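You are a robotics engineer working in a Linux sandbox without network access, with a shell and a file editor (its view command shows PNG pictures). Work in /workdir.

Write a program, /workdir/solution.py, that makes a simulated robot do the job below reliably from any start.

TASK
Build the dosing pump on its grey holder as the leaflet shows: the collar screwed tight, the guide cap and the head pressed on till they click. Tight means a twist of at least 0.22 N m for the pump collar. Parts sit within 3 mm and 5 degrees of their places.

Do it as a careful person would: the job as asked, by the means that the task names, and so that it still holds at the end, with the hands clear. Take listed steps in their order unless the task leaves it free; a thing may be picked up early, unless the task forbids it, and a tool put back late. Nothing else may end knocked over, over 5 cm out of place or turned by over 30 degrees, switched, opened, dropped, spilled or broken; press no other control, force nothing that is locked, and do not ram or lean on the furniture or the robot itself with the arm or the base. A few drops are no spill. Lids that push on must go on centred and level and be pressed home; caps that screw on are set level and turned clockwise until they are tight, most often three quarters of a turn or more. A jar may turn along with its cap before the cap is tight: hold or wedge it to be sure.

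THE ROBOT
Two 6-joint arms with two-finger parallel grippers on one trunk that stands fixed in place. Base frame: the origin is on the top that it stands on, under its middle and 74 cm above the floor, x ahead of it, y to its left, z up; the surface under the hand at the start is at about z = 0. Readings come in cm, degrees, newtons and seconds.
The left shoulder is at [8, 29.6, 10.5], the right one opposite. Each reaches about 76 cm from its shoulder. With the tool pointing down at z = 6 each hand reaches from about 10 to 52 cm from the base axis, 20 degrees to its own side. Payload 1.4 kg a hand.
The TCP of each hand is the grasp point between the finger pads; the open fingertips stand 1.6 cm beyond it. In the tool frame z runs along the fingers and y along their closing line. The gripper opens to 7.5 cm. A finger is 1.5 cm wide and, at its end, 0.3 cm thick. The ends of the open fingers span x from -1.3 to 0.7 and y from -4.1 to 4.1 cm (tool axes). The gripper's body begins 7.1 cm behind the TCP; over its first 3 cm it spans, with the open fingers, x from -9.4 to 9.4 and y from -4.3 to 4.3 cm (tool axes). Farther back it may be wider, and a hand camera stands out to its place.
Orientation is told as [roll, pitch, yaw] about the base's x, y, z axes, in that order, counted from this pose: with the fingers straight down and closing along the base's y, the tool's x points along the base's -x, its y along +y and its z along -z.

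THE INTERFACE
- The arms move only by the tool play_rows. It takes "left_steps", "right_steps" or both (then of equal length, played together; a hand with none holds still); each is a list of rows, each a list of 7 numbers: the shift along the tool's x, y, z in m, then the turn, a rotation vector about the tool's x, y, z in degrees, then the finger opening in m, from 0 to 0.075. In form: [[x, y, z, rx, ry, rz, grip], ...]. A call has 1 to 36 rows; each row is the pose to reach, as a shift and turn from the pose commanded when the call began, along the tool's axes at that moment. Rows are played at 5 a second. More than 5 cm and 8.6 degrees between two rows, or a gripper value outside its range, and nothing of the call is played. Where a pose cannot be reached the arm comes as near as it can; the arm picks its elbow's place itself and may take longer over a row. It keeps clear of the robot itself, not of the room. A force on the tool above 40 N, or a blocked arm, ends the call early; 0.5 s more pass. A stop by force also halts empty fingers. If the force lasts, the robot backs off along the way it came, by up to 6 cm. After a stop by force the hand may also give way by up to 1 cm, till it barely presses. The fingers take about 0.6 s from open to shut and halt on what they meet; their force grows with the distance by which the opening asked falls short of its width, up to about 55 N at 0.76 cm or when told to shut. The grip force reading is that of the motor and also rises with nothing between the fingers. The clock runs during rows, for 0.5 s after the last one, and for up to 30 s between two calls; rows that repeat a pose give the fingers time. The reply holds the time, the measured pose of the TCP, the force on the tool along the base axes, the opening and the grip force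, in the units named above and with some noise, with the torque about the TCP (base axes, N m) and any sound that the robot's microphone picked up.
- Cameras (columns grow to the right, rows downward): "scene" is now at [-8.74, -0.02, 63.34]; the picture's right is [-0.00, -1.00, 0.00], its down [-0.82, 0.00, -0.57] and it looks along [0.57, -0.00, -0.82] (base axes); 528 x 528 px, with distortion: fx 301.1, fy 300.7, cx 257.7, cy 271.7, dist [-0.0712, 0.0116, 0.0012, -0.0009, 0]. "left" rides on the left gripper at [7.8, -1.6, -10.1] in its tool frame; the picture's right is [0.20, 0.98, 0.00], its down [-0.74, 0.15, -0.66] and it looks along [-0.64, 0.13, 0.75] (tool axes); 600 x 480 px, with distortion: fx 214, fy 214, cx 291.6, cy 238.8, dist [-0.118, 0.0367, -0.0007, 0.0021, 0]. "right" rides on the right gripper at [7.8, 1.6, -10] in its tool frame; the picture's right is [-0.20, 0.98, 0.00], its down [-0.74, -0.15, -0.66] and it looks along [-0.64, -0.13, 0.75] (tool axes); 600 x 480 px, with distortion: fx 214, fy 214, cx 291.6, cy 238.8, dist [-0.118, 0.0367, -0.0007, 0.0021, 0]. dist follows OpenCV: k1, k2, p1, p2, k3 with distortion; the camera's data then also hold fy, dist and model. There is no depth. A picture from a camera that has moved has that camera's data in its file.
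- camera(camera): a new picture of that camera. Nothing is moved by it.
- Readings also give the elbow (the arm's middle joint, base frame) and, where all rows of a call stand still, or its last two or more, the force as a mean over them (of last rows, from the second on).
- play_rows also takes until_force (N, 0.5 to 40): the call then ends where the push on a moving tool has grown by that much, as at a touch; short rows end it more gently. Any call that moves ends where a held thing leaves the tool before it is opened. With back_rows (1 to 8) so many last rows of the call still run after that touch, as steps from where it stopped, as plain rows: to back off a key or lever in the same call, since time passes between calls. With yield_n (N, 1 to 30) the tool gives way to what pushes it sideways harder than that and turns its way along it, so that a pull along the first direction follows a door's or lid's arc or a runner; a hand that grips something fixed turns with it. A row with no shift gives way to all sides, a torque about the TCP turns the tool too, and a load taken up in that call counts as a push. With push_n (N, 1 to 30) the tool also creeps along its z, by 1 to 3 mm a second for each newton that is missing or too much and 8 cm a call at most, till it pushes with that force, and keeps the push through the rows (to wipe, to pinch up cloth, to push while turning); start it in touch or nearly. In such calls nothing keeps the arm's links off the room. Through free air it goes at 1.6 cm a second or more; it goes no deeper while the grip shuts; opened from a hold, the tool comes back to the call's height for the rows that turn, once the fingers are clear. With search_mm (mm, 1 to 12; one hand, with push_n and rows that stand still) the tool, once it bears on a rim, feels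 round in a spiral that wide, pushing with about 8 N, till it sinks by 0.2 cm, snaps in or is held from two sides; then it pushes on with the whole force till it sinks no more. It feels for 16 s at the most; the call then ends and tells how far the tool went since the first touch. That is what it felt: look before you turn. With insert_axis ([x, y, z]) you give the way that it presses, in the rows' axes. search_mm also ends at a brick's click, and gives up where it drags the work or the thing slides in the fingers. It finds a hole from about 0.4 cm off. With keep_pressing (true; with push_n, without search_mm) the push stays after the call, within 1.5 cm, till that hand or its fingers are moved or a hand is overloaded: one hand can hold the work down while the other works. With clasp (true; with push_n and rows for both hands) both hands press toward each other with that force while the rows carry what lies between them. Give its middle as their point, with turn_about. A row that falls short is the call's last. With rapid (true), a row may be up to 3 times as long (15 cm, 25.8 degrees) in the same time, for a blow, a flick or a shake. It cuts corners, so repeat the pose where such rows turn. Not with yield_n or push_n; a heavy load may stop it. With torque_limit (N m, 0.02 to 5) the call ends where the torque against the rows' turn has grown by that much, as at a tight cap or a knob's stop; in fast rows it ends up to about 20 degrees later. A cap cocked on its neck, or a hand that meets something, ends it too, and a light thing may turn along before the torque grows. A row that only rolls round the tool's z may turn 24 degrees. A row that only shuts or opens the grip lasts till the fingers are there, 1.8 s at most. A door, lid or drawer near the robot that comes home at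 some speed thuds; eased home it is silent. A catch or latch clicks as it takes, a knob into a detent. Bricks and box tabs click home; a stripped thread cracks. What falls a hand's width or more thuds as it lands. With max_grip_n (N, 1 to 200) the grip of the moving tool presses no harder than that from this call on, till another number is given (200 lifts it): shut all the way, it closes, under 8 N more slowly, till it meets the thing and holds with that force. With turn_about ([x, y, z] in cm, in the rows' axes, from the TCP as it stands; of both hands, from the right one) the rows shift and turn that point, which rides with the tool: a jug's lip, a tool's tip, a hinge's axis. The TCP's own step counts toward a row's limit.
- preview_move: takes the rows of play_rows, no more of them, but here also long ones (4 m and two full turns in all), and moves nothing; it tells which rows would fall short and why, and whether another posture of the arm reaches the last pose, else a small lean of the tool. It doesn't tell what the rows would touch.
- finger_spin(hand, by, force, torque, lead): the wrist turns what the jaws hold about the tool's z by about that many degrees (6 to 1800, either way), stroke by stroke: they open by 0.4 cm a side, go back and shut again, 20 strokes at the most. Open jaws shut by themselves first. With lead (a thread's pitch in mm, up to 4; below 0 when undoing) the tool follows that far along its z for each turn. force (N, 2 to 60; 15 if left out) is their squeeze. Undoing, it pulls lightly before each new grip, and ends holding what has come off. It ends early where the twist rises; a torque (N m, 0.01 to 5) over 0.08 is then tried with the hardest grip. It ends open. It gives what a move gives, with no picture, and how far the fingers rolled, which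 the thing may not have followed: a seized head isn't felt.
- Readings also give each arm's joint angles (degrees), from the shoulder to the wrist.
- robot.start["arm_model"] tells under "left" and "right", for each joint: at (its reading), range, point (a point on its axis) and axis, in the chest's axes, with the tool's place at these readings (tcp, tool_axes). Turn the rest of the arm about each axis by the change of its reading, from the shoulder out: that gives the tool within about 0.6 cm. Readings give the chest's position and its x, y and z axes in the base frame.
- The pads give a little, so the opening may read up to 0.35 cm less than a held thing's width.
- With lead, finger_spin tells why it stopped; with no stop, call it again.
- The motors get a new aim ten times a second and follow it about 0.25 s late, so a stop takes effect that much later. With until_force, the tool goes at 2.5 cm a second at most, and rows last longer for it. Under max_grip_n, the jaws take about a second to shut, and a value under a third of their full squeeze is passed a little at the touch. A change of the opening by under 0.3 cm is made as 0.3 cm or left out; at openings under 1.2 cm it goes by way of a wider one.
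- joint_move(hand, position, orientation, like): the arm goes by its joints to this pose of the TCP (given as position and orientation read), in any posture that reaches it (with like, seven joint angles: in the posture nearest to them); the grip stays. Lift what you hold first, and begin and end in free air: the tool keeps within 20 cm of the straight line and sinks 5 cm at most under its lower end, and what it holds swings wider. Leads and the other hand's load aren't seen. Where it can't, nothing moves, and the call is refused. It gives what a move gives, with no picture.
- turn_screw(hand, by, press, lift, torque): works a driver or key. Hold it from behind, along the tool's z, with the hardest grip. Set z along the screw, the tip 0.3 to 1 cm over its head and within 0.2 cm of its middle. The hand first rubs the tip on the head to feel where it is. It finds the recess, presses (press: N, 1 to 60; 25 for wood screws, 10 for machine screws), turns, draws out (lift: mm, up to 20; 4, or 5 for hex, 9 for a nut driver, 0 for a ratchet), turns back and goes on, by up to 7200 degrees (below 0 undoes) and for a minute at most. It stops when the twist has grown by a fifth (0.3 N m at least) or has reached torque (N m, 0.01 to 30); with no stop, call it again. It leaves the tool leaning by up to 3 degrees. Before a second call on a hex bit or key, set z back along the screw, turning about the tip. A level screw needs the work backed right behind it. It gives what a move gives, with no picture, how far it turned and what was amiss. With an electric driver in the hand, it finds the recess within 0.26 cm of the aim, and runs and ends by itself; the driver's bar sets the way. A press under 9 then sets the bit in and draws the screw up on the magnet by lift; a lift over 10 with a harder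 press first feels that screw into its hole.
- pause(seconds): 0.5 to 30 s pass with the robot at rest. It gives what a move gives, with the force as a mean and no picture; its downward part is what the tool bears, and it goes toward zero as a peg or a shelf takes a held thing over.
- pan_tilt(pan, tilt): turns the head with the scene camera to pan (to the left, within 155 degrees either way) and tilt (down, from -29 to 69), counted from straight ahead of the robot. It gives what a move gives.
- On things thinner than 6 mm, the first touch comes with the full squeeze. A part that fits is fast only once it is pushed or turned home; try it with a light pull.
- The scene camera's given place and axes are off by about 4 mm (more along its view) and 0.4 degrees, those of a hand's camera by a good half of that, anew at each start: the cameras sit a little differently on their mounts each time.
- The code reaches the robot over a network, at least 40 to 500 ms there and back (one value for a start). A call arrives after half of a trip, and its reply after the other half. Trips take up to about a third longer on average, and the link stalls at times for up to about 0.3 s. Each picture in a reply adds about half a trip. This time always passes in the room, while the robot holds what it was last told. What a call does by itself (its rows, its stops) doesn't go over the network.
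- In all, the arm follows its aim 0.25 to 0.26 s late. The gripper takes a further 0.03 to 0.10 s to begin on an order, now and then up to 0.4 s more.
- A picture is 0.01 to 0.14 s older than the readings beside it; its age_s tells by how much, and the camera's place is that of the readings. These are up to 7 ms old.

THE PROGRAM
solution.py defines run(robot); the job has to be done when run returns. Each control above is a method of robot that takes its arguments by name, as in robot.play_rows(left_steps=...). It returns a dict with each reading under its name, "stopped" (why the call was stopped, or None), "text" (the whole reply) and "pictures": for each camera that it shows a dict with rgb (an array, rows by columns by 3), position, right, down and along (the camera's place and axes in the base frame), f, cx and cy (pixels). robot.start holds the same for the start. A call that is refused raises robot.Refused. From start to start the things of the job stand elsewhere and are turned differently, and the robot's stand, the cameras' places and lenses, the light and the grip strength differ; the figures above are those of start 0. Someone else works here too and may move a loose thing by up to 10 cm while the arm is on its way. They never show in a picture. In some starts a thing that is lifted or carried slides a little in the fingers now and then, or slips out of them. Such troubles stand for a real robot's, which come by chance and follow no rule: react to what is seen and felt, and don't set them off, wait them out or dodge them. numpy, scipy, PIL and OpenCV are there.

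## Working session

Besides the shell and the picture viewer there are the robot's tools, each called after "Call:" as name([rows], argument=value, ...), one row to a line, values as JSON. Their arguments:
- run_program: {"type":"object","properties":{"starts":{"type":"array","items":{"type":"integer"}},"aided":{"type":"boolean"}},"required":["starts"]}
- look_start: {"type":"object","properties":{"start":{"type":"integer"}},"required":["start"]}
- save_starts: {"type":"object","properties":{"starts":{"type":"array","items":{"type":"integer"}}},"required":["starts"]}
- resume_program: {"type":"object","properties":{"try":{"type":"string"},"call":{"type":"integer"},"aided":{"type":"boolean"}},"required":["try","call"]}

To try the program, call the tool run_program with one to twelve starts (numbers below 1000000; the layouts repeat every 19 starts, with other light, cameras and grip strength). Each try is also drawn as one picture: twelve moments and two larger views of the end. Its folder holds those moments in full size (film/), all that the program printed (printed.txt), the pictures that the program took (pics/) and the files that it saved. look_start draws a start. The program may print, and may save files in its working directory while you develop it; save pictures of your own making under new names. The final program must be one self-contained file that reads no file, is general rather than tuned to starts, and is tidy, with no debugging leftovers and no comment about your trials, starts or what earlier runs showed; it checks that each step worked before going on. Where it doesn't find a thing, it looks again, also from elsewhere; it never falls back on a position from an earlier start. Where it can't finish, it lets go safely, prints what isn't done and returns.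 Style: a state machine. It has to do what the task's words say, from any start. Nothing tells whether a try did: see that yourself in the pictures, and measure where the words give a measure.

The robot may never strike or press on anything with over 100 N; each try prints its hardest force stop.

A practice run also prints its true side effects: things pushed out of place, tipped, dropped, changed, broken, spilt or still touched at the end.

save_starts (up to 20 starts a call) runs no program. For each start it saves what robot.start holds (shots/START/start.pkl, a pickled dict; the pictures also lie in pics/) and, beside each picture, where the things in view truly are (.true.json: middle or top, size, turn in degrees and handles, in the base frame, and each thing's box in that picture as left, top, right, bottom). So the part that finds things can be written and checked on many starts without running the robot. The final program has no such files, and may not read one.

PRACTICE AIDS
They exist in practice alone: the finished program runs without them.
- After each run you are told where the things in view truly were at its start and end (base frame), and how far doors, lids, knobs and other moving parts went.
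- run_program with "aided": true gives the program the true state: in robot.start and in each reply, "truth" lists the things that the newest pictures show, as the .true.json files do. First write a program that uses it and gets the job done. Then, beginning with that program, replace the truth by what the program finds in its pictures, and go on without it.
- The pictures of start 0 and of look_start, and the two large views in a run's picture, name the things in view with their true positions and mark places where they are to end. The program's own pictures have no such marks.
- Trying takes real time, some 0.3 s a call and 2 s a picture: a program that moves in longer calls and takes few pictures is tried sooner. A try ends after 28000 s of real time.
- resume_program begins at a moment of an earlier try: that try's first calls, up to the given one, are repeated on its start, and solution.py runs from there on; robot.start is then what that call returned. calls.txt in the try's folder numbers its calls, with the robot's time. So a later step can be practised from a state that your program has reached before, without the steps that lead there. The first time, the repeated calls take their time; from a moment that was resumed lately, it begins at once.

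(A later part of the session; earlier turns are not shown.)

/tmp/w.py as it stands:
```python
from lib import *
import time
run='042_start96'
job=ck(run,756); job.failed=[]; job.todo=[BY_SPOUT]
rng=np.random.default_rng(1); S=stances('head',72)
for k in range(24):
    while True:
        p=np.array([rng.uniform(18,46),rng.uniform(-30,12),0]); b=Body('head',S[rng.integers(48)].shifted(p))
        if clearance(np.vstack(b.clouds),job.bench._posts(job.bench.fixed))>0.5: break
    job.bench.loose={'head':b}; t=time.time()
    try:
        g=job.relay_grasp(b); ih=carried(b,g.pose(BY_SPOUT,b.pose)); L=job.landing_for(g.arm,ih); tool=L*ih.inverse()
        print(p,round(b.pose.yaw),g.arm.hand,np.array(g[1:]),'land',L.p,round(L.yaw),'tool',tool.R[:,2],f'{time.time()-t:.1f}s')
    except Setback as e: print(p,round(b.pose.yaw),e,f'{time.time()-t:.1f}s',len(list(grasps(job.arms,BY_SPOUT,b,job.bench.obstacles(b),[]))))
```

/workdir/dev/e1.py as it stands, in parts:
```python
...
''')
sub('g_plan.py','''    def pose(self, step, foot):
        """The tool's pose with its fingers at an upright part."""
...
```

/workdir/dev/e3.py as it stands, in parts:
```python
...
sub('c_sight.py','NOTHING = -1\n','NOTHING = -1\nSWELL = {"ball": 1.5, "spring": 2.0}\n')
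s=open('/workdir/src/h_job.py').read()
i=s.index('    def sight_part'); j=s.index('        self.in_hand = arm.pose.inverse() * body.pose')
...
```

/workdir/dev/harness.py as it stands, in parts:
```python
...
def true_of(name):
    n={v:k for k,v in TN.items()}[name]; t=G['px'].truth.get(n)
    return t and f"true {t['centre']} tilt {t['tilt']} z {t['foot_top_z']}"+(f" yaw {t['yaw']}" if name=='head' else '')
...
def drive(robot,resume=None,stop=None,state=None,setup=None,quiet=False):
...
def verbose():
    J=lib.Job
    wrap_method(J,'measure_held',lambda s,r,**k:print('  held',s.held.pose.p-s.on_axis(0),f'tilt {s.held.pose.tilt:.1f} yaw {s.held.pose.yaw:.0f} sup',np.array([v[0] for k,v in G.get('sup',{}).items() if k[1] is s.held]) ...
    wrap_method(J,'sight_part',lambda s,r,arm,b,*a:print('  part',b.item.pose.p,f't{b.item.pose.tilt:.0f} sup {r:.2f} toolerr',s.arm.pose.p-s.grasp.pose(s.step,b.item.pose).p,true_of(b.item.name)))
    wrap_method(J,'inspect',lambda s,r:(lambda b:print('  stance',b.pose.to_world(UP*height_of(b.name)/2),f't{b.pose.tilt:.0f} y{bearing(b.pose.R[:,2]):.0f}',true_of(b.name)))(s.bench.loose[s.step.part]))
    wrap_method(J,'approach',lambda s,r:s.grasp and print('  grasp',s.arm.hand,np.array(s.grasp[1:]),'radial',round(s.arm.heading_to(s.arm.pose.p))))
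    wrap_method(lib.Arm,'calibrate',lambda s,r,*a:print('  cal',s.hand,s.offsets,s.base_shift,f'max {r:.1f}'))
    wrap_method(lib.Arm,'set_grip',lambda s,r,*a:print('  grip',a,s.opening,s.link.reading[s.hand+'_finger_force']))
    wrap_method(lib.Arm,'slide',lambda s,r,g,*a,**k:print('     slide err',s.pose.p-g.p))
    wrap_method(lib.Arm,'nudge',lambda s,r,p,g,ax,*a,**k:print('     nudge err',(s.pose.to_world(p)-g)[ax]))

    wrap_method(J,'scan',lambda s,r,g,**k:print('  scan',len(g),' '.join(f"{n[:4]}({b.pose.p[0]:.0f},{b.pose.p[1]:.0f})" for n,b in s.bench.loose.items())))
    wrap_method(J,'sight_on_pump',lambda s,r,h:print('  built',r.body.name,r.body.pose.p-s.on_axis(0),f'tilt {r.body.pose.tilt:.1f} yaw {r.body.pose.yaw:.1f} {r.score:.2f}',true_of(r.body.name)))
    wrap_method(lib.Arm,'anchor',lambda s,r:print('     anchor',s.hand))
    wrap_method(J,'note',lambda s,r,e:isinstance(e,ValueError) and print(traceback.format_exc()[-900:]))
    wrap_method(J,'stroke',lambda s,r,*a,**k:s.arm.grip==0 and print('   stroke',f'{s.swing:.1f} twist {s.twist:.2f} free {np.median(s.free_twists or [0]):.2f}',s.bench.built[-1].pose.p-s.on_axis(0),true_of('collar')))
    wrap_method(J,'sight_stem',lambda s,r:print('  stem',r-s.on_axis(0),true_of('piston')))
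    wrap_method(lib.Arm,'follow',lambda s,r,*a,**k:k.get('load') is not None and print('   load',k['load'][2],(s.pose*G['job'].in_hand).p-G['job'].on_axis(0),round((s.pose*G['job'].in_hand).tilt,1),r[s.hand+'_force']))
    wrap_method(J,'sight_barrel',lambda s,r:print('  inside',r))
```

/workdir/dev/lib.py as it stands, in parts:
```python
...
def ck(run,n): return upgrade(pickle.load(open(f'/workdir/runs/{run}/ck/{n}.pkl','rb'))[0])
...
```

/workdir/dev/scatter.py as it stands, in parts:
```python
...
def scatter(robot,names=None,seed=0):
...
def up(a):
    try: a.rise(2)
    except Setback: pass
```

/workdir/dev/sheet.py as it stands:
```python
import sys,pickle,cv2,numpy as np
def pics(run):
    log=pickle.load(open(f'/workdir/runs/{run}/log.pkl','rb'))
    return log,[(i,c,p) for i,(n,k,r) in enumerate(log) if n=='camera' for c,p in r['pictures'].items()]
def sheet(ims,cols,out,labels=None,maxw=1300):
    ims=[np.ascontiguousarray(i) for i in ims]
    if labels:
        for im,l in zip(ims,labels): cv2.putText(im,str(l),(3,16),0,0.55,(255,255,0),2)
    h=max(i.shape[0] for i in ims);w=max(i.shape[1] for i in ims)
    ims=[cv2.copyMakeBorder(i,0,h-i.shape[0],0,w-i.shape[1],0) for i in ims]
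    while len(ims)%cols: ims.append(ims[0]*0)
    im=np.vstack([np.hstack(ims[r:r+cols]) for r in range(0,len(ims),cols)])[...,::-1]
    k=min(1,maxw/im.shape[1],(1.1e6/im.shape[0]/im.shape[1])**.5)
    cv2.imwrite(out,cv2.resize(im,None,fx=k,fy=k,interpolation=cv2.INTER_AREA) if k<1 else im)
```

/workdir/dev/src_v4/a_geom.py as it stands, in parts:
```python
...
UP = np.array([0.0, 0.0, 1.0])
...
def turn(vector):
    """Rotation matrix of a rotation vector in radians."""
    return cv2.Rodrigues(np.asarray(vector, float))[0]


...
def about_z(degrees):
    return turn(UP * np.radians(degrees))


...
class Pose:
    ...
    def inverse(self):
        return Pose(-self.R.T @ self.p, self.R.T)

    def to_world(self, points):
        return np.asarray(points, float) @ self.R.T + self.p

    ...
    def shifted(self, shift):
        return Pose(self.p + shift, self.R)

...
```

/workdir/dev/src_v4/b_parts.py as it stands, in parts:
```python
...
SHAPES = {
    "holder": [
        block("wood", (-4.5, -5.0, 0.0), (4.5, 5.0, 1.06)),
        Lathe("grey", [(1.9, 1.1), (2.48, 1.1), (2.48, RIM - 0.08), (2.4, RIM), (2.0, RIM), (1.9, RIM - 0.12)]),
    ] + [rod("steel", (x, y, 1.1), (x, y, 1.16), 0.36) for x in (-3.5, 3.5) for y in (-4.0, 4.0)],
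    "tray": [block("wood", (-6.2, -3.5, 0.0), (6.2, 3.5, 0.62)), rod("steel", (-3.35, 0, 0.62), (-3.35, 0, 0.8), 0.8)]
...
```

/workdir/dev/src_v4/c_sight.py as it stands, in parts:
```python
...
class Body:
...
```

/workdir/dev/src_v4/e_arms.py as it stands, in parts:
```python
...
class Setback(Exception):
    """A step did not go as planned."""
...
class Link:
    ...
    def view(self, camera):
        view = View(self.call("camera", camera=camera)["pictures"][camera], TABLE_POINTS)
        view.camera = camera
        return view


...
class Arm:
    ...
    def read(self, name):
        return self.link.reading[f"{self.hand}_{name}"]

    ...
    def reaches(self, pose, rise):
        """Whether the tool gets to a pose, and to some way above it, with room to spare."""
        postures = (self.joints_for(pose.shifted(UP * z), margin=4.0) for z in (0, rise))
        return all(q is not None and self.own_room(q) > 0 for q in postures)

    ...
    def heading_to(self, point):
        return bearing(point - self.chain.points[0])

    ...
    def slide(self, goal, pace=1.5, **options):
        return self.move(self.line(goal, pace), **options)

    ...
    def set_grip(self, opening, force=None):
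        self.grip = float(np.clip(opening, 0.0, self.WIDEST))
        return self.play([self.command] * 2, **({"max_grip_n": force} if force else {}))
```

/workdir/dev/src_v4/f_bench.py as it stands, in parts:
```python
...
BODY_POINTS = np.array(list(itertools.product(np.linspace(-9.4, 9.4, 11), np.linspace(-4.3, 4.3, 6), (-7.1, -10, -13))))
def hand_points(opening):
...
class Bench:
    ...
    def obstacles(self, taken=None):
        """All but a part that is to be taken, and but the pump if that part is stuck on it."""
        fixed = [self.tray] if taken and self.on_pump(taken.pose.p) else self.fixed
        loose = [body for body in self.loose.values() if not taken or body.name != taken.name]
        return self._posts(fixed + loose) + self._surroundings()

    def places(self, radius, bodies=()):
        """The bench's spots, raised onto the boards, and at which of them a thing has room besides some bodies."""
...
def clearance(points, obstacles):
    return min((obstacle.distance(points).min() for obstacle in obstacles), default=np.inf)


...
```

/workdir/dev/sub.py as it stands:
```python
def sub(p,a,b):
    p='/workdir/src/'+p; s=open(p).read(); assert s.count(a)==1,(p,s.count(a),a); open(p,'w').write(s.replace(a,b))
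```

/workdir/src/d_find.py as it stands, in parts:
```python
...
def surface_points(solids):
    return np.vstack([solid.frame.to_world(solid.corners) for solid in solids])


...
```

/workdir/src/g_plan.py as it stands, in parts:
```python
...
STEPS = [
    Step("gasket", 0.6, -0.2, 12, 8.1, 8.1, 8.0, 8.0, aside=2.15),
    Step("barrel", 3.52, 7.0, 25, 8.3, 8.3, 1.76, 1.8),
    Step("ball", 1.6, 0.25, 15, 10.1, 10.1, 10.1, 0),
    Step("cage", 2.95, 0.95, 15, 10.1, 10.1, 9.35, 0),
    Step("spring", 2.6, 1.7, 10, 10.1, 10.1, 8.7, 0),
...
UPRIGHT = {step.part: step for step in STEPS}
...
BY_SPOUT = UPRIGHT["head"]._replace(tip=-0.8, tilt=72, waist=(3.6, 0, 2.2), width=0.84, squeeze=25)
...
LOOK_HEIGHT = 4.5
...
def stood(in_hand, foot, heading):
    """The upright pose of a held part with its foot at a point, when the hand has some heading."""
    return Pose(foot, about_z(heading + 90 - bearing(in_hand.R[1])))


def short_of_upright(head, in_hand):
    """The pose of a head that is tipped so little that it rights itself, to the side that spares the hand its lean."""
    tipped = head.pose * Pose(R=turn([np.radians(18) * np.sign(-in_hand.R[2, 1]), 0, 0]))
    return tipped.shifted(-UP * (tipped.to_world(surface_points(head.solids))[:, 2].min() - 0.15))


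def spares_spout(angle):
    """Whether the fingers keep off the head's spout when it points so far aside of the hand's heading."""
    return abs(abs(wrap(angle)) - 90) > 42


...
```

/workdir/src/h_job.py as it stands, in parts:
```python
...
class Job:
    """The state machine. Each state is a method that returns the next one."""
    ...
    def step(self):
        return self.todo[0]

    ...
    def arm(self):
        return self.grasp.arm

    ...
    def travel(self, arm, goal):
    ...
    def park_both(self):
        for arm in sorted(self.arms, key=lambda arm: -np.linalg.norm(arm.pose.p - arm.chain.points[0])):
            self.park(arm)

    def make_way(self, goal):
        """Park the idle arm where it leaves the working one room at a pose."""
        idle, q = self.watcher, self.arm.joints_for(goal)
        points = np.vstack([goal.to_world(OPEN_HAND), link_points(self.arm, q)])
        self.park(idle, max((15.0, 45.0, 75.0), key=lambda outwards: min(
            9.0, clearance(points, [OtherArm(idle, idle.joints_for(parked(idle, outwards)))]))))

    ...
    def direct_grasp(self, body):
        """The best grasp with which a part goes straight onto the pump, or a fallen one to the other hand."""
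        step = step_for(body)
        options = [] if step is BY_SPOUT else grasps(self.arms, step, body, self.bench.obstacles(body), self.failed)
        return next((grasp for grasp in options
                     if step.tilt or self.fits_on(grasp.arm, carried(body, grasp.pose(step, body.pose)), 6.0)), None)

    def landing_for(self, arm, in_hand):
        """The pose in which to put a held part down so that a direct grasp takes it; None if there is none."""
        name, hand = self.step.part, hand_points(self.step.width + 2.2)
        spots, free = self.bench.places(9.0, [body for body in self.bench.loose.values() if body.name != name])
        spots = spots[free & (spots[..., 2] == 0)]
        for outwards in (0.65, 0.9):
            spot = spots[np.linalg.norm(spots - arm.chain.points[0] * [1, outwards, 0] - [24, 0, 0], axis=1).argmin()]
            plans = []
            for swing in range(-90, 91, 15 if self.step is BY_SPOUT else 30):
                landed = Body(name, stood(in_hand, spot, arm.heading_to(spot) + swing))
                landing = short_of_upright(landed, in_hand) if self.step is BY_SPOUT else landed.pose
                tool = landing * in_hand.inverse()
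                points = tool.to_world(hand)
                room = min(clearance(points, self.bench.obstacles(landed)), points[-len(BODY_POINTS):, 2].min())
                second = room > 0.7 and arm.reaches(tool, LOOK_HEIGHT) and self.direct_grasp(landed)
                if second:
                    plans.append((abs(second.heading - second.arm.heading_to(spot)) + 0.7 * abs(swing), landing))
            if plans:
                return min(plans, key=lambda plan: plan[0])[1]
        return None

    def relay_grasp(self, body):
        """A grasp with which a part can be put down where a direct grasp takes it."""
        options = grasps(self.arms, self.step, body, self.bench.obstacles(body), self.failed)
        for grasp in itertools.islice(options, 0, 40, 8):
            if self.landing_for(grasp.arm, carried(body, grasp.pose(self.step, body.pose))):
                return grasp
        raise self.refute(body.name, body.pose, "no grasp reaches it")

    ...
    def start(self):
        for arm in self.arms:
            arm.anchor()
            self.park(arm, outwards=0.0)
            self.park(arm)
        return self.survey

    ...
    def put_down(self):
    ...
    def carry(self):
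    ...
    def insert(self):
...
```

```bash
cd /workdir/dev && cat > /tmp/x.py <<'E'
from sub import sub
s=open('/workdir/src/h_job.py').read()
a=s.index('    def landing_for'); b=s.index('    def relay_grasp')
sub('h_job.py',s[a:b],'''    def free_spot(self, arm, outwards=0.65):
        """A place on the table, in front of an arm, with room all round."""
        others = [body for body in self.bench.loose.values() if body.name != self.step.part]
        spots, free = self.bench.places(9.0, others)
        spots = spots[free & (spots[..., 2] == 0)]
        return spots[np.linalg.norm(spots - arm.chain.points[0] * [1, outwards, 0] - [24, 0, 0], axis=1).argmin()]

    def landing_for(self, arm, in_hand):
        """The pose in which to put a held part down so that a direct grasp takes it; None if there is none."""
        if self.step is BY_SPOUT:
            return self.righting_for(arm, in_hand)
        spot, plans = self.free_spot(arm), []
        for swing in range(-90, 91, 30):
            landed = Body(self.step.part, stood(in_hand, spot, arm.heading_to(spot) + swing))
            second = arm.reaches(landed.pose * in_hand.inverse(), LOOK_HEIGHT) and self.direct_grasp(landed)
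            if second:
                plans.append((abs(second.heading - second.arm.heading_to(spot)) + 0.7 * abs(swing), landed.pose))
        return min(plans, key=lambda plan: plan[0])[1] if plans else None

    def righting_for(self, arm, in_hand):
        """The pose in which to stand up a head that is held by its spout; None if there is none."""
        hand = hand_points(BY_SPOUT.width + 2.2)
        spots = [self.free_spot(arm, outwards) for outwards in (0.65, 0.9)]
        for spot, swing in itertools.product(spots, sorted(range(-90, 91, 15), key=abs)):
            head = Body("head", short_of_upright(stood(in_hand, spot, arm.heading_to(spot) + swing), in_hand))
            tool = head.pose * in_hand.inverse()
            points = tool.to_world(hand)
            room = min(clearance(points, self.bench.obstacles(head)), points[-len(BODY_POINTS):, 2].min())
            if room > 0.7 and arm.reaches(tool, LOOK_HEIGHT):
                return head.pose
        return None

''')
s=open('/workdir/src/g_plan.py').read()
a=s.index('def short_of_upright'); b=s.index('def spares_spout')
sub('g_plan.py',s[a:b],'''def short_of_upright(upright, in_hand):
    """The head tipped so little that it rights itself, to the side that spares the hand some of its lean."""
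    tipped = upright * Pose(R=turn([np.radians(18) * np.sign(-in_hand.R[2, 1]), 0, 0]))
    return tipped.shifted(UP * (0.15 - tipped.to_world(surface_points(SHAPES["head"]))[:, 2].min()))


''')
E
PYTHONPATH=. python /tmp/x.py; PYTHONPATH=.:$PYTHONPATH python /tmp/w.py | cut -c1-130
```

```text
[ 44.56 -16.9    0.  ] 4 right [  3.76  12.     3.04   0.   -18.  ] land [ 30.   -19.6    0.56] 29 tool [ 0.08  0.64 -0.76] 0.9s
[ 33.39 -28.84   0.  ] -161 right [18.76 32.    3.04  0.   18.  ] land [ 30.   -19.6    0.56] -151 tool [ 0.59 -0.32 -0.74] 0.4s
[39.1 -7.4  0. ] -49 right [-48.76  -8.     3.04   0.    18.  ] land [ 30.   -19.6    0.56] 17 tool [ 0.22 -0.54 -0.81] 0.9s
[ 40.08 -17.27   0.  ] 139 right [-41.24  32.     3.04   0.    18.  ] land [ 30.   -19.6    0.56] -151 tool [ 0.59 -0.32 -0.74] 0.
[ 30.7  -24.37   0.  ] -176 no grasp reaches it 1.5s 12
[ 23.7  -18.98   0.  ] -161 left [-161.24    2.      3.04    0.     10.  ] land [28.4  23.2   0.56] -30 tool [ 0.63  0.64 -0.43] 0
[ 39.01 -18.22   0.  ] -101 right [78.76 32.    3.04  0.   18.  ] land [ 30.   -19.6    0.56] -151 tool [ 0.59 -0.32 -0.74] 0.5s
[45.46 10.39  0.  ] -101 right [78.76 32.    3.04  0.    0.  ] land [ 30.   -19.6    0.56] -157 tool [ 0.62 -0.55 -0.56] 1.1s
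[22.5  10.74  0.  ] 109 right [108.76  -3.     3.04   0.   -18.  ] land [ 30.   -19.6    0.56] 29 tool [-0.16  0.57 -0.81] 1.2s
[ 32.45 -25.13   0.  ] -146 right [33.76 32.    3.04  0.   18.  ] land [ 30.   -19.6    0.56] -151 tool [ 0.59 -0.32 -0.74] 0.4s
[ 43.68 -28.34   0.  ] -124 right [ 56.24  32.     3.04   0.   -18.  ] land [ 30.   -19.6    0.56] -163 tool [ 0.17  0.65 -0.74] 0
[ 30.86 -27.38   0.  ] 101 right [-78.76  32.     3.04   0.   -10.  ] land [ 30.   -19.6    0.56] -161 tool [ 0.12  0.74 -0.67] 0.
[25.28  5.28  0.  ] 146 left [-33.76  32.     3.04   0.   -18.  ] land [28.4  23.2   0.56] -173 tool [ 0.29  0.61 -0.74] 0.7s
[22.14  4.42  0.  ] -94 right [ 86.24  32.     3.04   0.   -18.  ] land [ 30.   -19.6    0.56] -163 tool [ 0.17  0.65 -0.74] 0.8s
[ 40.47 -21.96   0.  ] 49 right [ 48.76  -8.     3.04   0.   -18.  ] land [ 30.   -19.6    0.56] 29 tool [-0.24  0.53 -0.81] 0.7s
[20.28  5.92  0.  ] -154 left [-153.76   -8.      3.04    0.     18.  ] land [28.4  23.2   0.56] -23 tool [-0.18 -0.56 -0.81] 1.1s
[ 42.54 -10.18   0.  ] -19 right [-18.76   2.     3.04   0.    18.  ] land [ 30.   -19.6    0.56] 17 tool [ 0.38 -0.47 -0.8 ] 0.9s
[ 25.67 -29.7    0.  ] -34 right [-33.76  -8.     3.04   0.    18.  ] land [ 30.   -19.6    0.56] 17 tool [ 0.22 -0.54 -0.81] 0.5s
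[ 25.89 -20.96   0.  ] -139 left [-138.76    2.      3.04    0.     18.  ] land [28.4  23.2   0.56] -23 tool [-0.01 -0.6  -0.8 ] 0
[22.21 -9.75  0.  ] 154 right [-26.24  27.     3.04   0.    18.  ] land [ 30.   -19.6    0.56] -151 tool [ 0.53 -0.37 -0.77] 1.0s
[18.69 -1.71  0.  ] -131 right [48.76 32.    3.04  0.   18.  ] land [ 30.   -19.6    0.56] -151 tool [ 0.59 -0.32 -0.74] 0.6s
[ 36.49 -19.69   0.  ] -154 right [ 26.24  32.     3.04   0.   -18.  ] land [ 30.   -19.6    0.56] -163 tool [ 0.17  0.65 -0.74] 0
[23.93  4.91  0.  ] -94 right [ 86.24  32.     3.04   0.   -18.  ] land [ 30.   -19.6    0.56] -163 tool [ 0.17  0.65 -0.74] 0.9s
[19.76  4.67  0.  ] -116 right [63.76 32.    3.04  0.   18.  ] land [ 30.   -19.6    0.56] -151 tool [ 0.59 -0.32 -0.74] 0.8s
```

```bash
cd /workdir/dev && cat >> scatter.py <<'E'

def topple(robot,part='head',cycles=3,seed=0,axis=0,angle=65):
    """practice only: lets one part fall tipped over, again and again, and has the program recover it"""
    rng=np.random.default_rng(seed); lib.PATIENCE=6; carry=lib.Job.carry; left=[cycles]; cal=lib.Job.calibrate
    def cal_(job):
        r=cal(job); job.todo=[UPRIGHT[part]]+[s for s in STEPS if s.part!=part]; return r
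    cal_.__name__='calibrate'; lib.Job.calibrate=cal_
    def carry_(job):
        if job.step.tilt or not job.gripping: return carry(job)
        print('HELD UPRIGHT',true_of(part)); a=job.arm
        if not left[0]: job.put_down(); job.park_both(); return None
        left[0]-=1; job.setbacks=0; job.failed=[]
        spots,free=job.bench.places(6.5,job.bench.loose.values()); spots=spots[free&(spots[...,2]==0)&(spots[...,0]>18)&(spots[...,0]<46)&(np.abs(spots[...,1])<30)]
        for _ in range(3000):
            P=Pose(spots[rng.integers(len(spots))],about_z(rng.uniform(0,360))@turn(np.eye(3)[axis]*np.radians(angle)*rng.choice([-1,1])) if part=='head' else about_z(rng.uniform(0,360))@turn([np.radians(angle),0,0])@about_z(rng.uniform(0,360)))
            P=P.shifted(UP*(1.2-P.to_world(surface_points(SHAPES[part]))[:,2].min())); tool=P*job.in_hand.inverse(); pts=tool.to_world(hand_points(job.grasp.opening))
            if pts[:,2].min()>0.3 and clearance(pts,job.bench.obstacles())>1.5 and a.reaches(tool,5): break
        else: print('no topple pose'); return None
        job.make_way(tool); job.travel(a,tool.shifted(UP*4)); a.slide(tool); a.set_grip(job.grasp.opening); a.slide(a.pose*Pose(-3*UP)); up(a); a.set_grip(0); job.link.view('scene')
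        raise Setback(f'LET FALL {true_of(part)}')
    carry_.__name__='carry'; lib.Job.carry=carry_
    drive(robot,quiet=True)
E
cat > ../solution.py <<'E'
import sys
sys.path.insert(0,'/workdir/dev')
from harness import *
import scatter
def run(robot):
    verbose(); scatter.topple(robot,'head',3,seed=int(robot.start['left_position'][0]*1000+robot.start['right_position'][0]*77))
E
sed -i 's/\[:14\],.END./[:22],"END"/' harness.py; grep -n '\[:22\]' harness.py | cut -c1-60
```

```text
61:            L=open('out.txt').read().split('\n'); print(*
```

Call:
run_program(starts=[120,121,122], aided=true)

```text
start 120: the program ran to its end; ended at 86 s after 39 calls; force stops 0; side effects: dp head is still touched; picture: runs/044_start120/film.png
truly, at the start (base frame, cm): gasket middle [38.7, 7.5, 1.9], turned -90.0 degrees; pump barrel middle [35.6, 14.5, 4.2], turned -21.0 degrees; valve ball middle [27.6, 20.2, 0.8], turned 78.0 degrees; ball cage middle [21.0, 3.8, 0.9], turned -30.0 degrees; pump spring middle [34.1, -26.8, 1.5], turned 9.0 degrees; piston middle [32.4, -34.1, 3.8], turned 134.0 degrees; pump collar middle [23.8, -20.2, 1.1], turned 114.0 degrees; guide cap middle [42.9, -19.3, 1.0], turned -37.0 degrees; pump head middle [15.5, -15.7, 1.5], turned -84.0 degrees; blue dish soap bottle middle [40.8, 29.9, 6.9], turned -83.0 degrees; green screw cap middle [30.5, 31.0, 1.8], turned -90.0 degrees; blue nozzle middle [27.5, 37.0, 0.9], turned -90.0 degrees; yellow nozzle middle [28.5, 43.0, 0.9], turned -90.0 degrees; green dust cover middle [27.5, 50.0, 1.3], turned -90.0 degrees; leaflet middle [61.8, -7.1, 13.3], turned -88.0 degrees; leaflet middle [61.9, 54.0, 13.3], turned -90.0 degrees
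truly, at the end (base frame, cm): gasket middle [38.7, 7.5, 1.9], turned -90.0 degrees; ball cage middle [21.0, 3.8, 0.9], turned -30.0 degrees; pump spring middle [34.1, -26.8, 1.5], turned 9.0 degrees; piston middle [32.4, -34.1, 3.8], turned 134.0 degrees; pump collar middle [23.8, -20.2, 1.1], turned 114.0 degrees; guide cap middle [42.9, -19.3, 1.0], turned -37.0 degrees; pump head middle [15.5, -15.8, 5.7], turned -85.0 degrees
HELD UPRIGHT true [15.5, -15.8, 5.7] tilt 0 z [4.2, 7.2] yaw -85.0
no topple pose
END
carry_head

start 121: the program ran to its end; ended at 76 s after 39 calls; force stops 0; side effects: dp head is still touched; picture: runs/044_start121/film.png
truly, at the start (base frame, cm): gasket middle [34.1, 7.5, 1.9], turned -89.0 degrees; pump barrel middle [10.6, -1.0, 4.2], turned 103.0 degrees; valve ball middle [27.7, 23.5, 0.8], turned -18.0 degrees; ball cage middle [31.9, 17.0, 0.9], turned 91.0 degrees; pump spring middle [34.8, -26.7, 1.5], turned -138.0 degrees; piston middle [42.0, 13.3, 3.8], turned -19.0 degrees; pump collar middle [14.9, -11.0, 1.1], turned 7.0 degrees; guide cap middle [23.3, -17.5, 1.0], turned 148.0 degrees; pump head middle [39.4, -11.4, 1.5], turned 170.0 degrees; blue dish soap bottle middle [36.0, 30.0, 6.9], turned -83.0 degrees; green screw cap middle [25.5, 31.0, 1.8], turned -90.0 degrees; blue nozzle middle [22.5, 37.0, 0.9], turned -90.0 degrees; yellow nozzle middle [23.5, 43.0, 0.9], turned -90.0 degrees; leaflet middle [56.9, -9.0, 13.3], turned -90.0 degrees; green dust cover middle [22.5, 50.0, 1.3], turned -90.0 degrees; leaflet middle [56.9, 54.0, 13.3], turned -90.0 degrees
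truly, at the end (base frame, cm): gasket middle [34.1, 7.5, 1.9], turned -89.0 degrees; pump barrel middle [10.6, -1.0, 4.2], turned 103.0 degrees; ball cage middle [31.9, 17.0, 0.9], turned 91.0 degrees; pump spring middle [34.8, -26.7, 1.5], turned -138.0 degrees; piston middle [42.0, 13.3, 3.8], turned -19.0 degrees; pump collar middle [14.9, -11.0, 1.1], turned 7.0 degrees; guide cap middle [23.3, -17.5, 1.0], turned 148.0 degrees; pump head middle [39.3, -11.5, 5.7], turned 170.0 degrees; leaflet middle [56.9, -9.0, 13.3], turned -90.0 degrees; blue dish soap bottle middle [36.0, 30.0, 6.9], turned -83.0 degrees; green screw cap middle [25.5, 31.0, 1.8], turned -90.0 degrees; blue nozzle middle [22.5, 37.0, 0.9], turned -90.0 degrees; yellow nozzle middle [23.5, 43.0, 0.9], turned -90.0 degrees; green dust cover middle [22.5, 50.0, 1.3], turned -90.0 degrees; leaflet middle [56.9, 54.0, 13.3], turned -90.0 degrees; green dish soap bottle middle [37.0, 70.0, 6.9], turned -99.0 degrees
HELD UPRIGHT true [39.3, -11.5, 5.7] tilt 0 z [4.3, 7.2] yaw 170.0
no topple pose
END
carry_head

start 122: the program ran to its end; ended at 78 s after 39 calls; force stops 0; side effects: dp head is still touched; picture: runs/044_start122/film.png
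truly, at the start (base frame, cm): gasket middle [38.7, 11.9, 1.9], turned -91.0 degrees; pump barrel middle [17.4, 14.9, 4.2], turned 72.0 degrees; valve ball middle [46.0, 4.7, 0.8], turned 101.0 degrees; ball cage middle [48.5, 21.5, 0.9], turned 106.0 degrees; pump spring middle [29.9, -19.9, 1.5], turned 120.0 degrees; piston middle [23.5, 1.7, 3.8], turned -130.0 degrees; pump collar middle [24.2, -12.4, 1.1], turned 83.0 degrees; guide cap middle [40.8, -10.2, 1.0], turned -66.0 degrees; pump head middle [38.8, -32.7, 1.5], turned -6.0 degrees; green screw cap middle [30.5, 36.0, 1.8], turned -90.0 degrees; blue dish soap bottle middle [41.0, 35.0, 6.9], turned -83.0 degrees; blue nozzle middle [27.5, 42.0, 0.9], turned -90.0 degrees; yellow nozzle middle [28.5, 48.0, 0.9], turned -90.0 degrees; green dust cover middle [27.5, 55.0, 1.3], turned -90.0 degrees; leaflet middle [60.8, -9.3, 13.3], turned -92.0 degrees; leaflet middle [61.9, 59.0, 13.3], turned -90.0 degrees
truly, at the end (base frame, cm): gasket middle [38.7, 11.9, 1.9], turned -91.0 degrees; pump barrel middle [17.4, 14.9, 4.2], turned 72.0 degrees; valve ball middle [46.0, 4.7, 0.8], turned 101.0 degrees; ball cage middle [48.5, 21.5, 0.9], turned 106.0 degrees; pump spring middle [29.9, -19.9, 1.5], turned 120.0 degrees; piston middle [23.5, 1.7, 3.8], turned -130.0 degrees; pump collar middle [24.2, -12.4, 1.1], turned 83.0 degrees; guide cap middle [40.8, -10.2, 1.0], turned -66.0 degrees; pump head middle [38.6, -32.7, 5.8], turned -6.0 degrees; green screw cap middle [30.5, 36.0, 1.8], turned -90.0 degrees; blue nozzle middle [27.5, 42.0, 0.9], turned -90.0 degrees; blue dish soap bottle middle [41.0, 35.0, 6.9], turned -83.0 degrees; yellow nozzle middle [28.5, 48.0, 0.9], turned -90.0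 degrees; leaflet middle [60.8, -9.3, 13.3], turned -92.0 degrees
HELD UPRIGHT true [38.6, -32.7, 5.8] tilt 0 z [4.3, 7.3] yaw -6.0
no topple pose
END
carry_head
```

```bash
cd /workdir/dev && python - <<'E'
s=open('scatter.py').read()
s=s.replace("""            if pts[:,2].min()>0.3 and clearance""","""            dz=max(0,0.6-pts[:,2].min()); tool=tool.shifted(UP*dz); pts=pts+UP*dz
            if dz<2.5 and clearance""").replace("axis=0,angle=65","axis=0,angle=58").replace("job.bench.places(6.5,","job.bench.places(6.0,")
open('scatter.py','w').write(s)
E
cat > /tmp/w.py <<'E'
from lib import *
job=ck('044_start122',39); a=job.arm; part='head'; rng=np.random.default_rng(0)
spots,free=job.bench.places(6.0,job.bench.loose.values()); spots=spots[free&(spots[...,2]==0)&(spots[...,0]>18)&(spots[...,0]<46)&(np.abs(spots[...,1])<30)]; print(len(spots)); k=0
for _ in range(600):
    P=Pose(spots[rng.integers(len(spots))],about_z(rng.uniform(0,360))@turn(np.eye(3)[0]*np.radians(58)*rng.choice([-1,1])))
    P=P.shifted(UP*(1.2-P.to_world(surface_points(SHAPES[part]))[:,2].min())); tool=P*job.in_hand.inverse(); pts=tool.to_world(hand_points(job.grasp.opening))
    dz=max(0,0.6-pts[:,2].min()); tool=tool.shifted(UP*dz); pts=pts+UP*dz
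    if dz<2.5 and clearance(pts,job.bench.obstacles())>1.5 and a.reaches(tool,5): k+=1; last=dz
print(k,last)
E
PYTHONPATH=.:$PYTHONPATH python /tmp/w.py
```

```text
2481
35 0.303238579546686
```

Call:
run_program(starts=[120,121,122], aided=true)

```text
start 120: the program ran to its end; ended at 447 s after 181 calls; force stops 0; side effects: none; picture: runs/045_start120/film.png
truly, at the start (base frame, cm): gasket middle [38.7, 7.5, 1.9], turned -90.0 degrees; pump barrel middle [35.6, 14.5, 4.2], turned -21.0 degrees; valve ball middle [27.6, 20.2, 0.8], turned 78.0 degrees; ball cage middle [21.0, 3.8, 0.9], turned -30.0 degrees; pump spring middle [34.1, -26.8, 1.5], turned 9.0 degrees; piston middle [32.4, -34.1, 3.8], turned 134.0 degrees; pump collar middle [23.8, -20.2, 1.1], turned 114.0 degrees; guide cap middle [42.9, -19.3, 1.0], turned -37.0 degrees; pump head middle [15.5, -15.7, 1.5], turned -84.0 degrees; blue dish soap bottle middle [40.8, 29.9, 6.9], turned -83.0 degrees; green screw cap middle [30.5, 31.0, 1.8], turned -90.0 degrees; blue nozzle middle [27.5, 37.0, 0.9], turned -90.0 degrees; yellow nozzle middle [28.5, 43.0, 0.9], turned -90.0 degrees; green dust cover middle [27.5, 50.0, 1.3], turned -90.0 degrees; leaflet middle [61.8, -7.1, 13.3], turned -88.0 degrees; leaflet middle [61.9, 54.0, 13.3], turned -90.0 degrees
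truly, at the end (base frame, cm): gasket middle [38.7, 7.5, 1.9], turned -90.0 degrees; pump barrel middle [35.6, 14.5, 4.2], turned -21.0 degrees; valve ball middle [27.6, 20.2, 0.8], turned 78.0 degrees; ball cage middle [21.0, 3.8, 0.9], turned -30.0 degrees; pump spring middle [33.6, -25.9, 1.5], turned 7.0 degrees; piston middle [32.4, -34.1, 3.8], turned 134.0 degrees; pump collar middle [23.8, -20.2, 1.1], turned 114.0 degrees; guide cap middle [42.9, -19.3, 1.0], turned -37.0 degrees; pump head middle [19.1, -11.6, 1.5], turned -117.0 degrees; blue nozzle middle [27.5, 37.0, 0.9], turned -90.0 degrees; green screw cap middle [30.5, 31.0, 1.8], turned -90.0 degrees; yellow nozzle middle [28.5, 43.0, 0.9], turned -90.0 degrees; blue dish soap bottle middle [40.8, 29.9, 6.9], turned -83.0 degrees; green dust cover middle [27.5, 50.0, 1.3], turned -90.0 degrees; green dish soap bottle middle [42.0, 70.0, 6.9], turned -99.0 degrees; leaflet middle [61.9, 54.0, 13.3], turned -90.0 degrees
HELD UPRIGHT true [15.4, -15.8, 5.7] tilt 1 z [4.1, 7.2] yaw -84.0
head: LET FALL true [23.5, -8.5, 1.5] tilt 0 z [0.0, 2.9] yaw -1.0
HELD UPRIGHT true [23.4, -8.5, 5.9] tilt 0 z [4.4, 7.3] yaw -1.0
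head: LET FALL true [37.5, -29.0, 1.3] tilt 72 z [-1.9, 4.5] yaw -150.0
HELD UPRIGHT true [20.0, -11.3, 6.0] tilt 0 z [4.5, 7.4] yaw -119.0
head: the right arm fell short
head: the right arm fell short
head: the right arm fell short
head: the right arm fell short
head: the right arm fell short
head: the right arm fell short
head: the right arm fell short
Not done: head, gasket, barrel, ball, cage, spring, piston, collar, cap
END
recover_head

start 121: the program ran to its end; ended at 667 s after 242 calls; force stops 0; side effects: none; picture: runs/045_start121/film.png
truly, at the start (base frame, cm): gasket middle [34.1, 7.5, 1.9], turned -89.0 degrees; pump barrel middle [10.6, -1.0, 4.2], turned 103.0 degrees; valve ball middle [27.7, 23.5, 0.8], turned -18.0 degrees; ball cage middle [31.9, 17.0, 0.9], turned 91.0 degrees; pump spring middle [34.8, -26.7, 1.5], turned -138.0 degrees; piston middle [42.0, 13.3, 3.8], turned -19.0 degrees; pump collar middle [14.9, -11.0, 1.1], turned 7.0 degrees; guide cap middle [23.3, -17.5, 1.0], turned 148.0 degrees; pump head middle [39.4, -11.4, 1.5], turned 170.0 degrees; blue dish soap bottle middle [36.0, 30.0, 6.9], turned -83.0 degrees; green screw cap middle [25.5, 31.0, 1.8], turned -90.0 degrees; blue nozzle middle [22.5, 37.0, 0.9], turned -90.0 degrees; yellow nozzle middle [23.5, 43.0, 0.9], turned -90.0 degrees; leaflet middle [56.9, -9.0, 13.3], turned -90.0 degrees; green dust cover middle [22.5, 50.0, 1.3], turned -90.0 degrees; leaflet middle [56.9, 54.0, 13.3], turned -90.0 degrees
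truly, at the end (base frame, cm): gasket middle [34.1, 7.5, 1.9], turned -89.0 degrees; pump barrel middle [10.6, -1.0, 4.2], turned 103.0 degrees; valve ball middle [27.7, 23.5, 0.8], turned -18.0 degrees; ball cage middle [31.9, 17.0, 0.9], turned 91.0 degrees; pump spring middle [34.8, -26.7, 1.5], turned -138.0 degrees; piston middle [42.0, 13.3, 3.8], turned -19.0 degrees; pump collar middle [14.9, -11.0, 1.1], turned 7.0 degrees; guide cap middle [23.3, -17.5, 1.0], turned 148.0 degrees; pump head middle [34.9, -18.5, 1.5], turned -142.0 degrees; blue dish soap bottle middle [36.0, 30.0, 6.9], turned -83.0 degrees; green screw cap middle [25.5, 31.0, 1.8], turned -90.0 degrees; blue nozzle middle [22.5, 37.0, 0.9], turned -90.0 degrees; yellow nozzle middle [23.5, 43.0, 0.9], turned -90.0 degrees; green dust cover middle [22.5, 50.0, 1.3], turned -90.0 degrees; leaflet middle [56.9, 54.0, 13.3], turned -90.0 degrees; green dish soap bottle middle [37.0, 70.0, 6.9], turned -99.0 degrees
HELD UPRIGHT true [39.6, -11.4, 5.5] tilt 7 z [3.5, 7.5] yaw 170.0
head: LET FALL true [22.2, -26.5, 1.5] tilt 0 z [0.0, 2.9] yaw -159.0
HELD UPRIGHT true [22.2, -26.6, 5.8] tilt 0 z [4.4, 7.3] yaw -159.0
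head: LET FALL true [21.4, 17.1, 1.3] tilt 72 z [-1.9, 4.5] yaw -26.0
head: it is not where it was seen
HELD UPRIGHT true [21.9, 14.0, 5.7] tilt 1 z [4.2, 7.2] yaw -70.0
head: LET FALL true [35.0, -15.4, 1.5] tilt 0 z [0.0, 2.9] yaw 142.0
HELD UPRIGHT true [35.1, -15.4, 5.8] tilt 0 z [4.3, 7.2] yaw 143.0
END
carry_head

start 122: the program ran to its end; ended at 435 s after 171 calls; force stops 0; side effects: none; picture: runs/045_start122/film.png
truly, at the start (base frame, cm): gasket middle [38.7, 11.9, 1.9], turned -91.0 degrees; pump barrel middle [17.4, 14.9, 4.2], turned 72.0 degrees; valve ball middle [46.0, 4.7, 0.8], turned 101.0 degrees; ball cage middle [48.5, 21.5, 0.9], turned 106.0 degrees; pump spring middle [29.9, -19.9, 1.5], turned 120.0 degrees; piston middle [23.5, 1.7, 3.8], turned -130.0 degrees; pump collar middle [24.2, -12.4, 1.1], turned 83.0 degrees; guide cap middle [40.8, -10.2, 1.0], turned -66.0 degrees; pump head middle [38.8, -32.7, 1.5], turned -6.0 degrees; green screw cap middle [30.5, 36.0, 1.8], turned -90.0 degrees; blue dish soap bottle middle [41.0, 35.0, 6.9], turned -83.0 degrees; blue nozzle middle [27.5, 42.0, 0.9], turned -90.0 degrees; yellow nozzle middle [28.5, 48.0, 0.9], turned -90.0 degrees; green dust cover middle [27.5, 55.0, 1.3], turned -90.0 degrees; leaflet middle [60.8, -9.3, 13.3], turned -92.0 degrees; leaflet middle [61.9, 59.0, 13.3], turned -90.0 degrees
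truly, at the end (base frame, cm): gasket middle [38.7, 11.9, 1.9], turned -91.0 degrees; pump barrel middle [17.4, 14.9, 4.2], turned 72.0 degrees; valve ball middle [46.0, 4.7, 0.8], turned 101.0 degrees; ball cage middle [48.5, 21.5, 0.9], turned 106.0 degrees; pump spring middle [29.9, -19.9, 1.5], turned 120.0 degrees; piston middle [23.5, 1.7, 3.8], turned -130.0 degrees; pump collar middle [24.2, -12.4, 1.1], turned 83.0 degrees; guide cap middle [40.8, -10.2, 1.0], turned -66.0 degrees; pump head middle [31.8, 22.0, 1.5], turned -56.0 degrees; green screw cap middle [30.5, 36.0, 1.8], turned -90.0 degrees; blue nozzle middle [27.5, 42.0, 0.9], turned -90.0 degrees; blue dish soap bottle middle [41.0, 35.0, 6.9], turned -83.0 degrees; yellow nozzle middle [28.5, 48.0, 0.9], turned -90.0 degrees
HELD UPRIGHT true [38.7, -32.7, 5.8] tilt 0 z [4.4, 7.3] yaw -6.0
head: LET FALL true [41.1, -22.9, 1.5] tilt 0 z [0.0, 2.9] yaw 11.0
HELD UPRIGHT true [41.0, -22.9, 5.7] tilt 0 z [4.3, 7.2] yaw 11.0
head: LET FALL true [39.9, 22.2, 1.5] tilt 0 z [0.0, 2.9] yaw -11.0
HELD UPRIGHT true [39.7, 22.2, 5.7] tilt 0 z [4.2, 7.1] yaw -11.0
head: LET FALL true [38.6, 20.7, 1.5] tilt 0 z [0.0, 2.9] yaw -85.0
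HELD UPRIGHT true [38.4, 20.8, 5.7] tilt 0 z [4.2, 7.2] yaw -85.0
END
carry_head
```

```bash
cd /workdir/runs; sed -n '/LET FALL true \[37.5/,$p' 045_start120/out.txt | cut -c1-260 | grep -v "slide err\|nudge err" | head -90
```

```text
head: LET FALL true [37.5, -29.0, 1.3] tilt 72 z [-1.9, 4.5] yaw -150.0
== 88 t=210.1 cpu=131/312 recover_head
  grip (6.16,) 6.15 0.0
== 89 t=211.9 cpu=131/312 find_head
  scan 1 cage(21,4) cap(43,-20) coll(24,-20) gask(39,8) spri(32,-34) ball(28,20) barr(36,15) head(40,-28)
== 91 t=215.7 cpu=134/312 look_around_head
  scan 9 cage(21,4) cap(43,-20) coll(24,-20) gask(39,8) spri(32,-34) ball(28,20) barr(36,15) head(40,-29)
== 110 t=250.7 cpu=243/380 inspect_head
  stance [ 39.67 -28.3    1.52] t73 y124 true [37.5, -29.0, 1.3] tilt 72 z [-1.9, 4.5] yaw -150.0
== 112 t=283.6 cpu=248/380 approach_head
  grasp right [ 30.49  32.     3.04   0.   -10.  ] radial 1
== 113 t=291.4 cpu=248/380 pick_head
  part [ 40.67 -29.29   1.41] t73 sup 0.85 toolerr [-0.1   0.06  4.3 ] true [37.5, -29.0, 1.3] tilt 72 z [-1.9, 4.5] yaw -150.0
  part [ 40.69 -29.32   1.4 ] t73 sup 0.65 toolerr [ 0.11 -0.16  2.1 ] true [37.5, -29.0, 1.3] tilt 72 z [-1.9, 4.5] yaw -150.0
  part [ 40.7  -29.34   1.41] t73 sup 0.55 toolerr [ 0.02 -0.05  0.79] true [37.5, -29.0, 1.3] tilt 72 z [-1.9, 4.5] yaw -150.0
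  part [ 40.68 -29.36   1.44] t73 sup 0.44 toolerr [ 0.06 -0.07  0.07] true [37.5, -29.0, 1.3] tilt 72 z [-1.9, 4.5] yaw -150.0
  grip (0, 25) 0.78 40.2
== 122 t=302.8 cpu=249/380 carry_head
== 122 t=302.8 cpu=249/380 put_down_head
  grip (3.04,) 3.06 0.1
== 127 t=316.2 cpu=249/380 find_head
  scan 1 cage(21,4) cap(43,-20) coll(24,-20) gask(39,8) spri(34,-26) ball(28,20) barr(36,15) head(22,-9) pist(33,-35)
== 129 t=321.2 cpu=252/380 look_around_head
  scan 9 cage(21,4) cap(43,-20) coll(24,-20) gask(39,8) spri(34,-26) ball(28,20) barr(36,14) head(22,-9) pist(33,-35)
== 148 t=355.7 cpu=342/418 inspect_head
  stance [21.22 -9.26  1.5 ] t1 y-16 true [20.0, -11.2, 1.5] tilt 0 z [0.0, 2.9] yaw -119.0
== 150 t=389.6 cpu=347/418 approach_head
  grasp right [53.83 22.    6.16  0.    0.  ] radial 54
== 151 t=397.2 cpu=347/418 pick_head
  part [21.37 -9.51 -0.  ] t1 sup 0.93 toolerr [0.07 0.04 4.45] true [20.0, -11.2, 1.5] tilt 0 z [0.0, 2.9] yaw -119.0
  part [21.42 -9.47 -0.06] t0 sup 0.92 toolerr [-0.03  0.05  2.09] true [20.0, -11.2, 1.5] tilt 0 z [0.0, 2.9] yaw -119.0
  part [21.44 -9.46 -0.08] t0 sup 0.85 toolerr [-0.04  0.02  0.7 ] true [20.0, -11.2, 1.5] tilt 0 z [0.0, 2.9] yaw -119.0
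  part [21.44 -9.47 -0.07] t0 sup 0.86 toolerr [-0.04 -0.01  0.02] true [20.0, -11.2, 1.5] tilt 0 z [0.0, 2.9] yaw -119.0
  grip (0, 40) 3.84 36.5
== 160 t=409.0 cpu=349/418 carry_head
HELD UPRIGHT true [20.0, -11.3, 6.0] tilt 0 z [4.5, 7.4] yaw -119.0
   [162 play_rows] None ['right hand out of reach, approached as far as the arm can: row 12 (row 12: the arm would meet the other arm; short by 1.7 cm and 3.0 degrees)']
     anchor right
head: the right arm fell short
== 163 t=416.9 cpu=349/418 recover_head
   [164 play_rows] None ['right hand out of reach, approached as far as the arm can: row 1 (row 1: the arm would meet the other arm; short by 1.8 cm and 2.0 degrees)']
     anchor right
head: the right arm fell short
== 165 t=418.7 cpu=349/418 recover_head
   [166 play_rows] None ['right hand out of reach, approached as far as the arm can: row 1 (row 1: the arm would meet the other arm; short by 1.6 cm and 1.0 degrees)']
     anchor right
head: the right arm fell short
== 167 t=420.5 cpu=349/418 recover_head
   [168 play_rows] None ['right hand out of reach, approached as far as the arm can: row 1 (row 1: the arm would meet the other arm; short by 1.6 cm and 1.0 degrees)']
     anchor right
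head: the right arm fell short
== 169 t=422.3 cpu=349/418 recover_head
   [170 play_rows] None ['right hand out of reach, approached as far as the arm can: row 1 (row 1: the arm would meet the other arm; short by 1.7 cm and 1.0 degrees)']
     anchor right
head: the right arm fell short
== 171 t=424.1 cpu=350/418 recover_head
   [172 play_rows] None ['right hand out of reach, approached as far as the arm can: row 1 (row 1: the arm would meet the other arm; short by 1.5 cm and 1.0 degrees)']
     anchor right
head: the right arm fell short
== 173 t=425.9 cpu=350/418 recover_head
   [174 play_rows] None ['right hand out of reach, approached as far as the arm can: row 1 (row 1: the arm would meet the other arm; short by 1.5 cm and 1.0 degrees)']
     anchor right
head: the right arm fell short
== 175 t=427.7 cpu=350/418 recover_head
Not done: head, gasket, barrel, ball, cage, spring, piston, collar, cap
  grip (6.16,) 6.15 0.1
```

```bash
cd /workdir/runs && sed -n '/LET FALL true \[21.4/,/HELD UP/p' 045_start121/out.txt | cut -c1-200 | grep -v "slide err\|nudge err\|anchor" | head -70
```

```text
head: LET FALL true [21.4, 17.1, 1.3] tilt 72 z [-1.9, 4.5] yaw -26.0
== 93 t=217.8 cpu=135/312 recover_head
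  grip (6.16,) 6.12 0.0
== 95 t=221.8 cpu=135/312 find_head
  scan 1 cage(32,18) cap(24,-17) coll(15,-10) pist(42,14) gask(34,8) ball(28,24) spri(35,-26) barr(11,-0) head(19,18)
== 98 t=232.5 cpu=139/312 look_around_head
  scan 9 cage(32,18) cap(24,-17) coll(15,-10) pist(42,14) gask(34,8) ball(28,24) spri(35,-26) barr(11,-1) head(20,20)
== 117 t=269.3 cpu=242/372 inspect_head
  stance [19.38 18.82  1.55] t73 y-112 true [21.4, 17.1, 1.3] tilt 72 z [-1.9, 4.5] yaw -26.0
== 119 t=302.8 cpu=246/372 approach_head
  grasp left [-26.07  -8.     2.24   0.    18.  ] radial -40
== 120 t=310.6 cpu=247/372 pick_head
  part [20.07 19.97  1.19] t73 sup 1.00 toolerr [ 0.1  -0.15  4.37] true [21.4, 17.1, 1.3] tilt 72 z [-1.9, 4.5] yaw -26.0
  part [20.08 19.92  1.19] t73 sup 0.98 toolerr [ 0.19 -0.22  2.02] true [21.4, 17.1, 1.3] tilt 72 z [-1.9, 4.5] yaw -26.0
  part [20.06 19.92  1.24] t73 sup 0.96 toolerr [ 0.14 -0.16  0.78] true [21.4, 17.1, 1.3] tilt 72 z [-1.9, 4.5] yaw -26.0
  part [20.04 19.92  1.27] t73 sup 0.93 toolerr [ 0.19 -0.21  0.08] true [21.4, 17.1, 1.3] tilt 72 z [-1.9, 4.5] yaw -26.0
  grip (0, 25) 0.79 31.2
== 129 t=322.7 cpu=248/372 carry_head
== 129 t=322.7 cpu=248/372 put_down_head
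  grip (2.2399999999999998,) 2.29 0.1
== 134 t=335.4 cpu=248/372 find_head
  scan 1 cage(32,18) cap(24,-17) coll(15,-10) pist(42,14) gask(34,8) ball(28,24) spri(35,-26) barr(11,-1) head(18,10)
== 136 t=340.5 cpu=251/372 look_around_head
  scan 9 cage(32,18) cap(24,-17) coll(15,-10) pist(42,14) gask(34,8) ball(28,24) spri(35,-26) barr(11,-1) head(18,10)
== 155 t=376.8 cpu=354/442 inspect_head
  stance [17.59  9.69  1.38] t1 y-35 true [17.9, 6.8, 1.5] tilt 0 z [0.0, 2.9] yaw -79.0
== 157 t=411.0 cpu=360/442 approach_head
  grasp left [-60.35  22.     6.16   0.     0.  ] radial -60
== 158 t=419.3 cpu=360/442 pick_head
  part [17.56  9.71 -0.07] t1 sup 0.00 toolerr [ 0.04 -0.03  4.51] true [21.9, 14.0, 1.5] tilt 0 z [0.0, 2.9] yaw -70.0
head: it is not where it was seen
== 159 t=419.3 cpu=361/442 recover_head
== 159 t=419.3 cpu=361/442 find_head
  scan 1 cage(32,18) cap(24,-17) coll(15,-10) pist(42,14) gask(34,8) ball(28,24) spri(35,-26) barr(11,-1) head(21,17)
== 161 t=424.2 cpu=364/442 look_around_head
  scan 9 cage(32,18) cap(24,-17) coll(15,-10) pist(42,14) gask(34,8) ball(28,24) spri(35,-26) barr(10,-1) head(21,17)
== 180 t=460.3 cpu=474/466 inspect_head
  stance [21.09 16.95  1.31] t1 y-37 true [21.9, 14.0, 1.5] tilt 0 z [0.0, 2.9] yaw -70.0
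== 182 t=493.9 cpu=481/466 approach_head
  grasp right [72.24 22.    6.16  0.    0.  ] radial 73
== 184 t=511.8 cpu=482/466 pick_head
  part [21.15 16.6   0.1 ] t2 sup 0.95 toolerr [-0.39 -0.08  3.55] true [21.9, 14.0, 1.5] tilt 0 z [0.0, 2.9] yaw -70.0
  part [21.15 16.6   0.04] t2 sup 0.85 toolerr [-0.2  -0.22  1.58] true [21.9, 14.0, 1.5] tilt 0 z [0.0, 2.9] yaw -70.0
  part [21.15 16.6   0.03] t2 sup 0.83 toolerr [-0.01 -0.03  0.65] true [21.9, 14.0, 1.5] tilt 0 z [0.0, 2.9] yaw -70.0
  part [21.17 16.63 -0.02] t2 sup 0.82 toolerr [-0.01 -0.04 -0.07] true [21.9, 14.0, 1.5] tilt 0 z [0.0, 2.9] yaw -70.0
  grip (0, 40) 3.85 36.2
== 193 t=523.9 cpu=484/466 carry_head
HELD UPRIGHT true [21.9, 14.0, 5.7] tilt 1 z [4.2, 7.2] yaw -70.0
```

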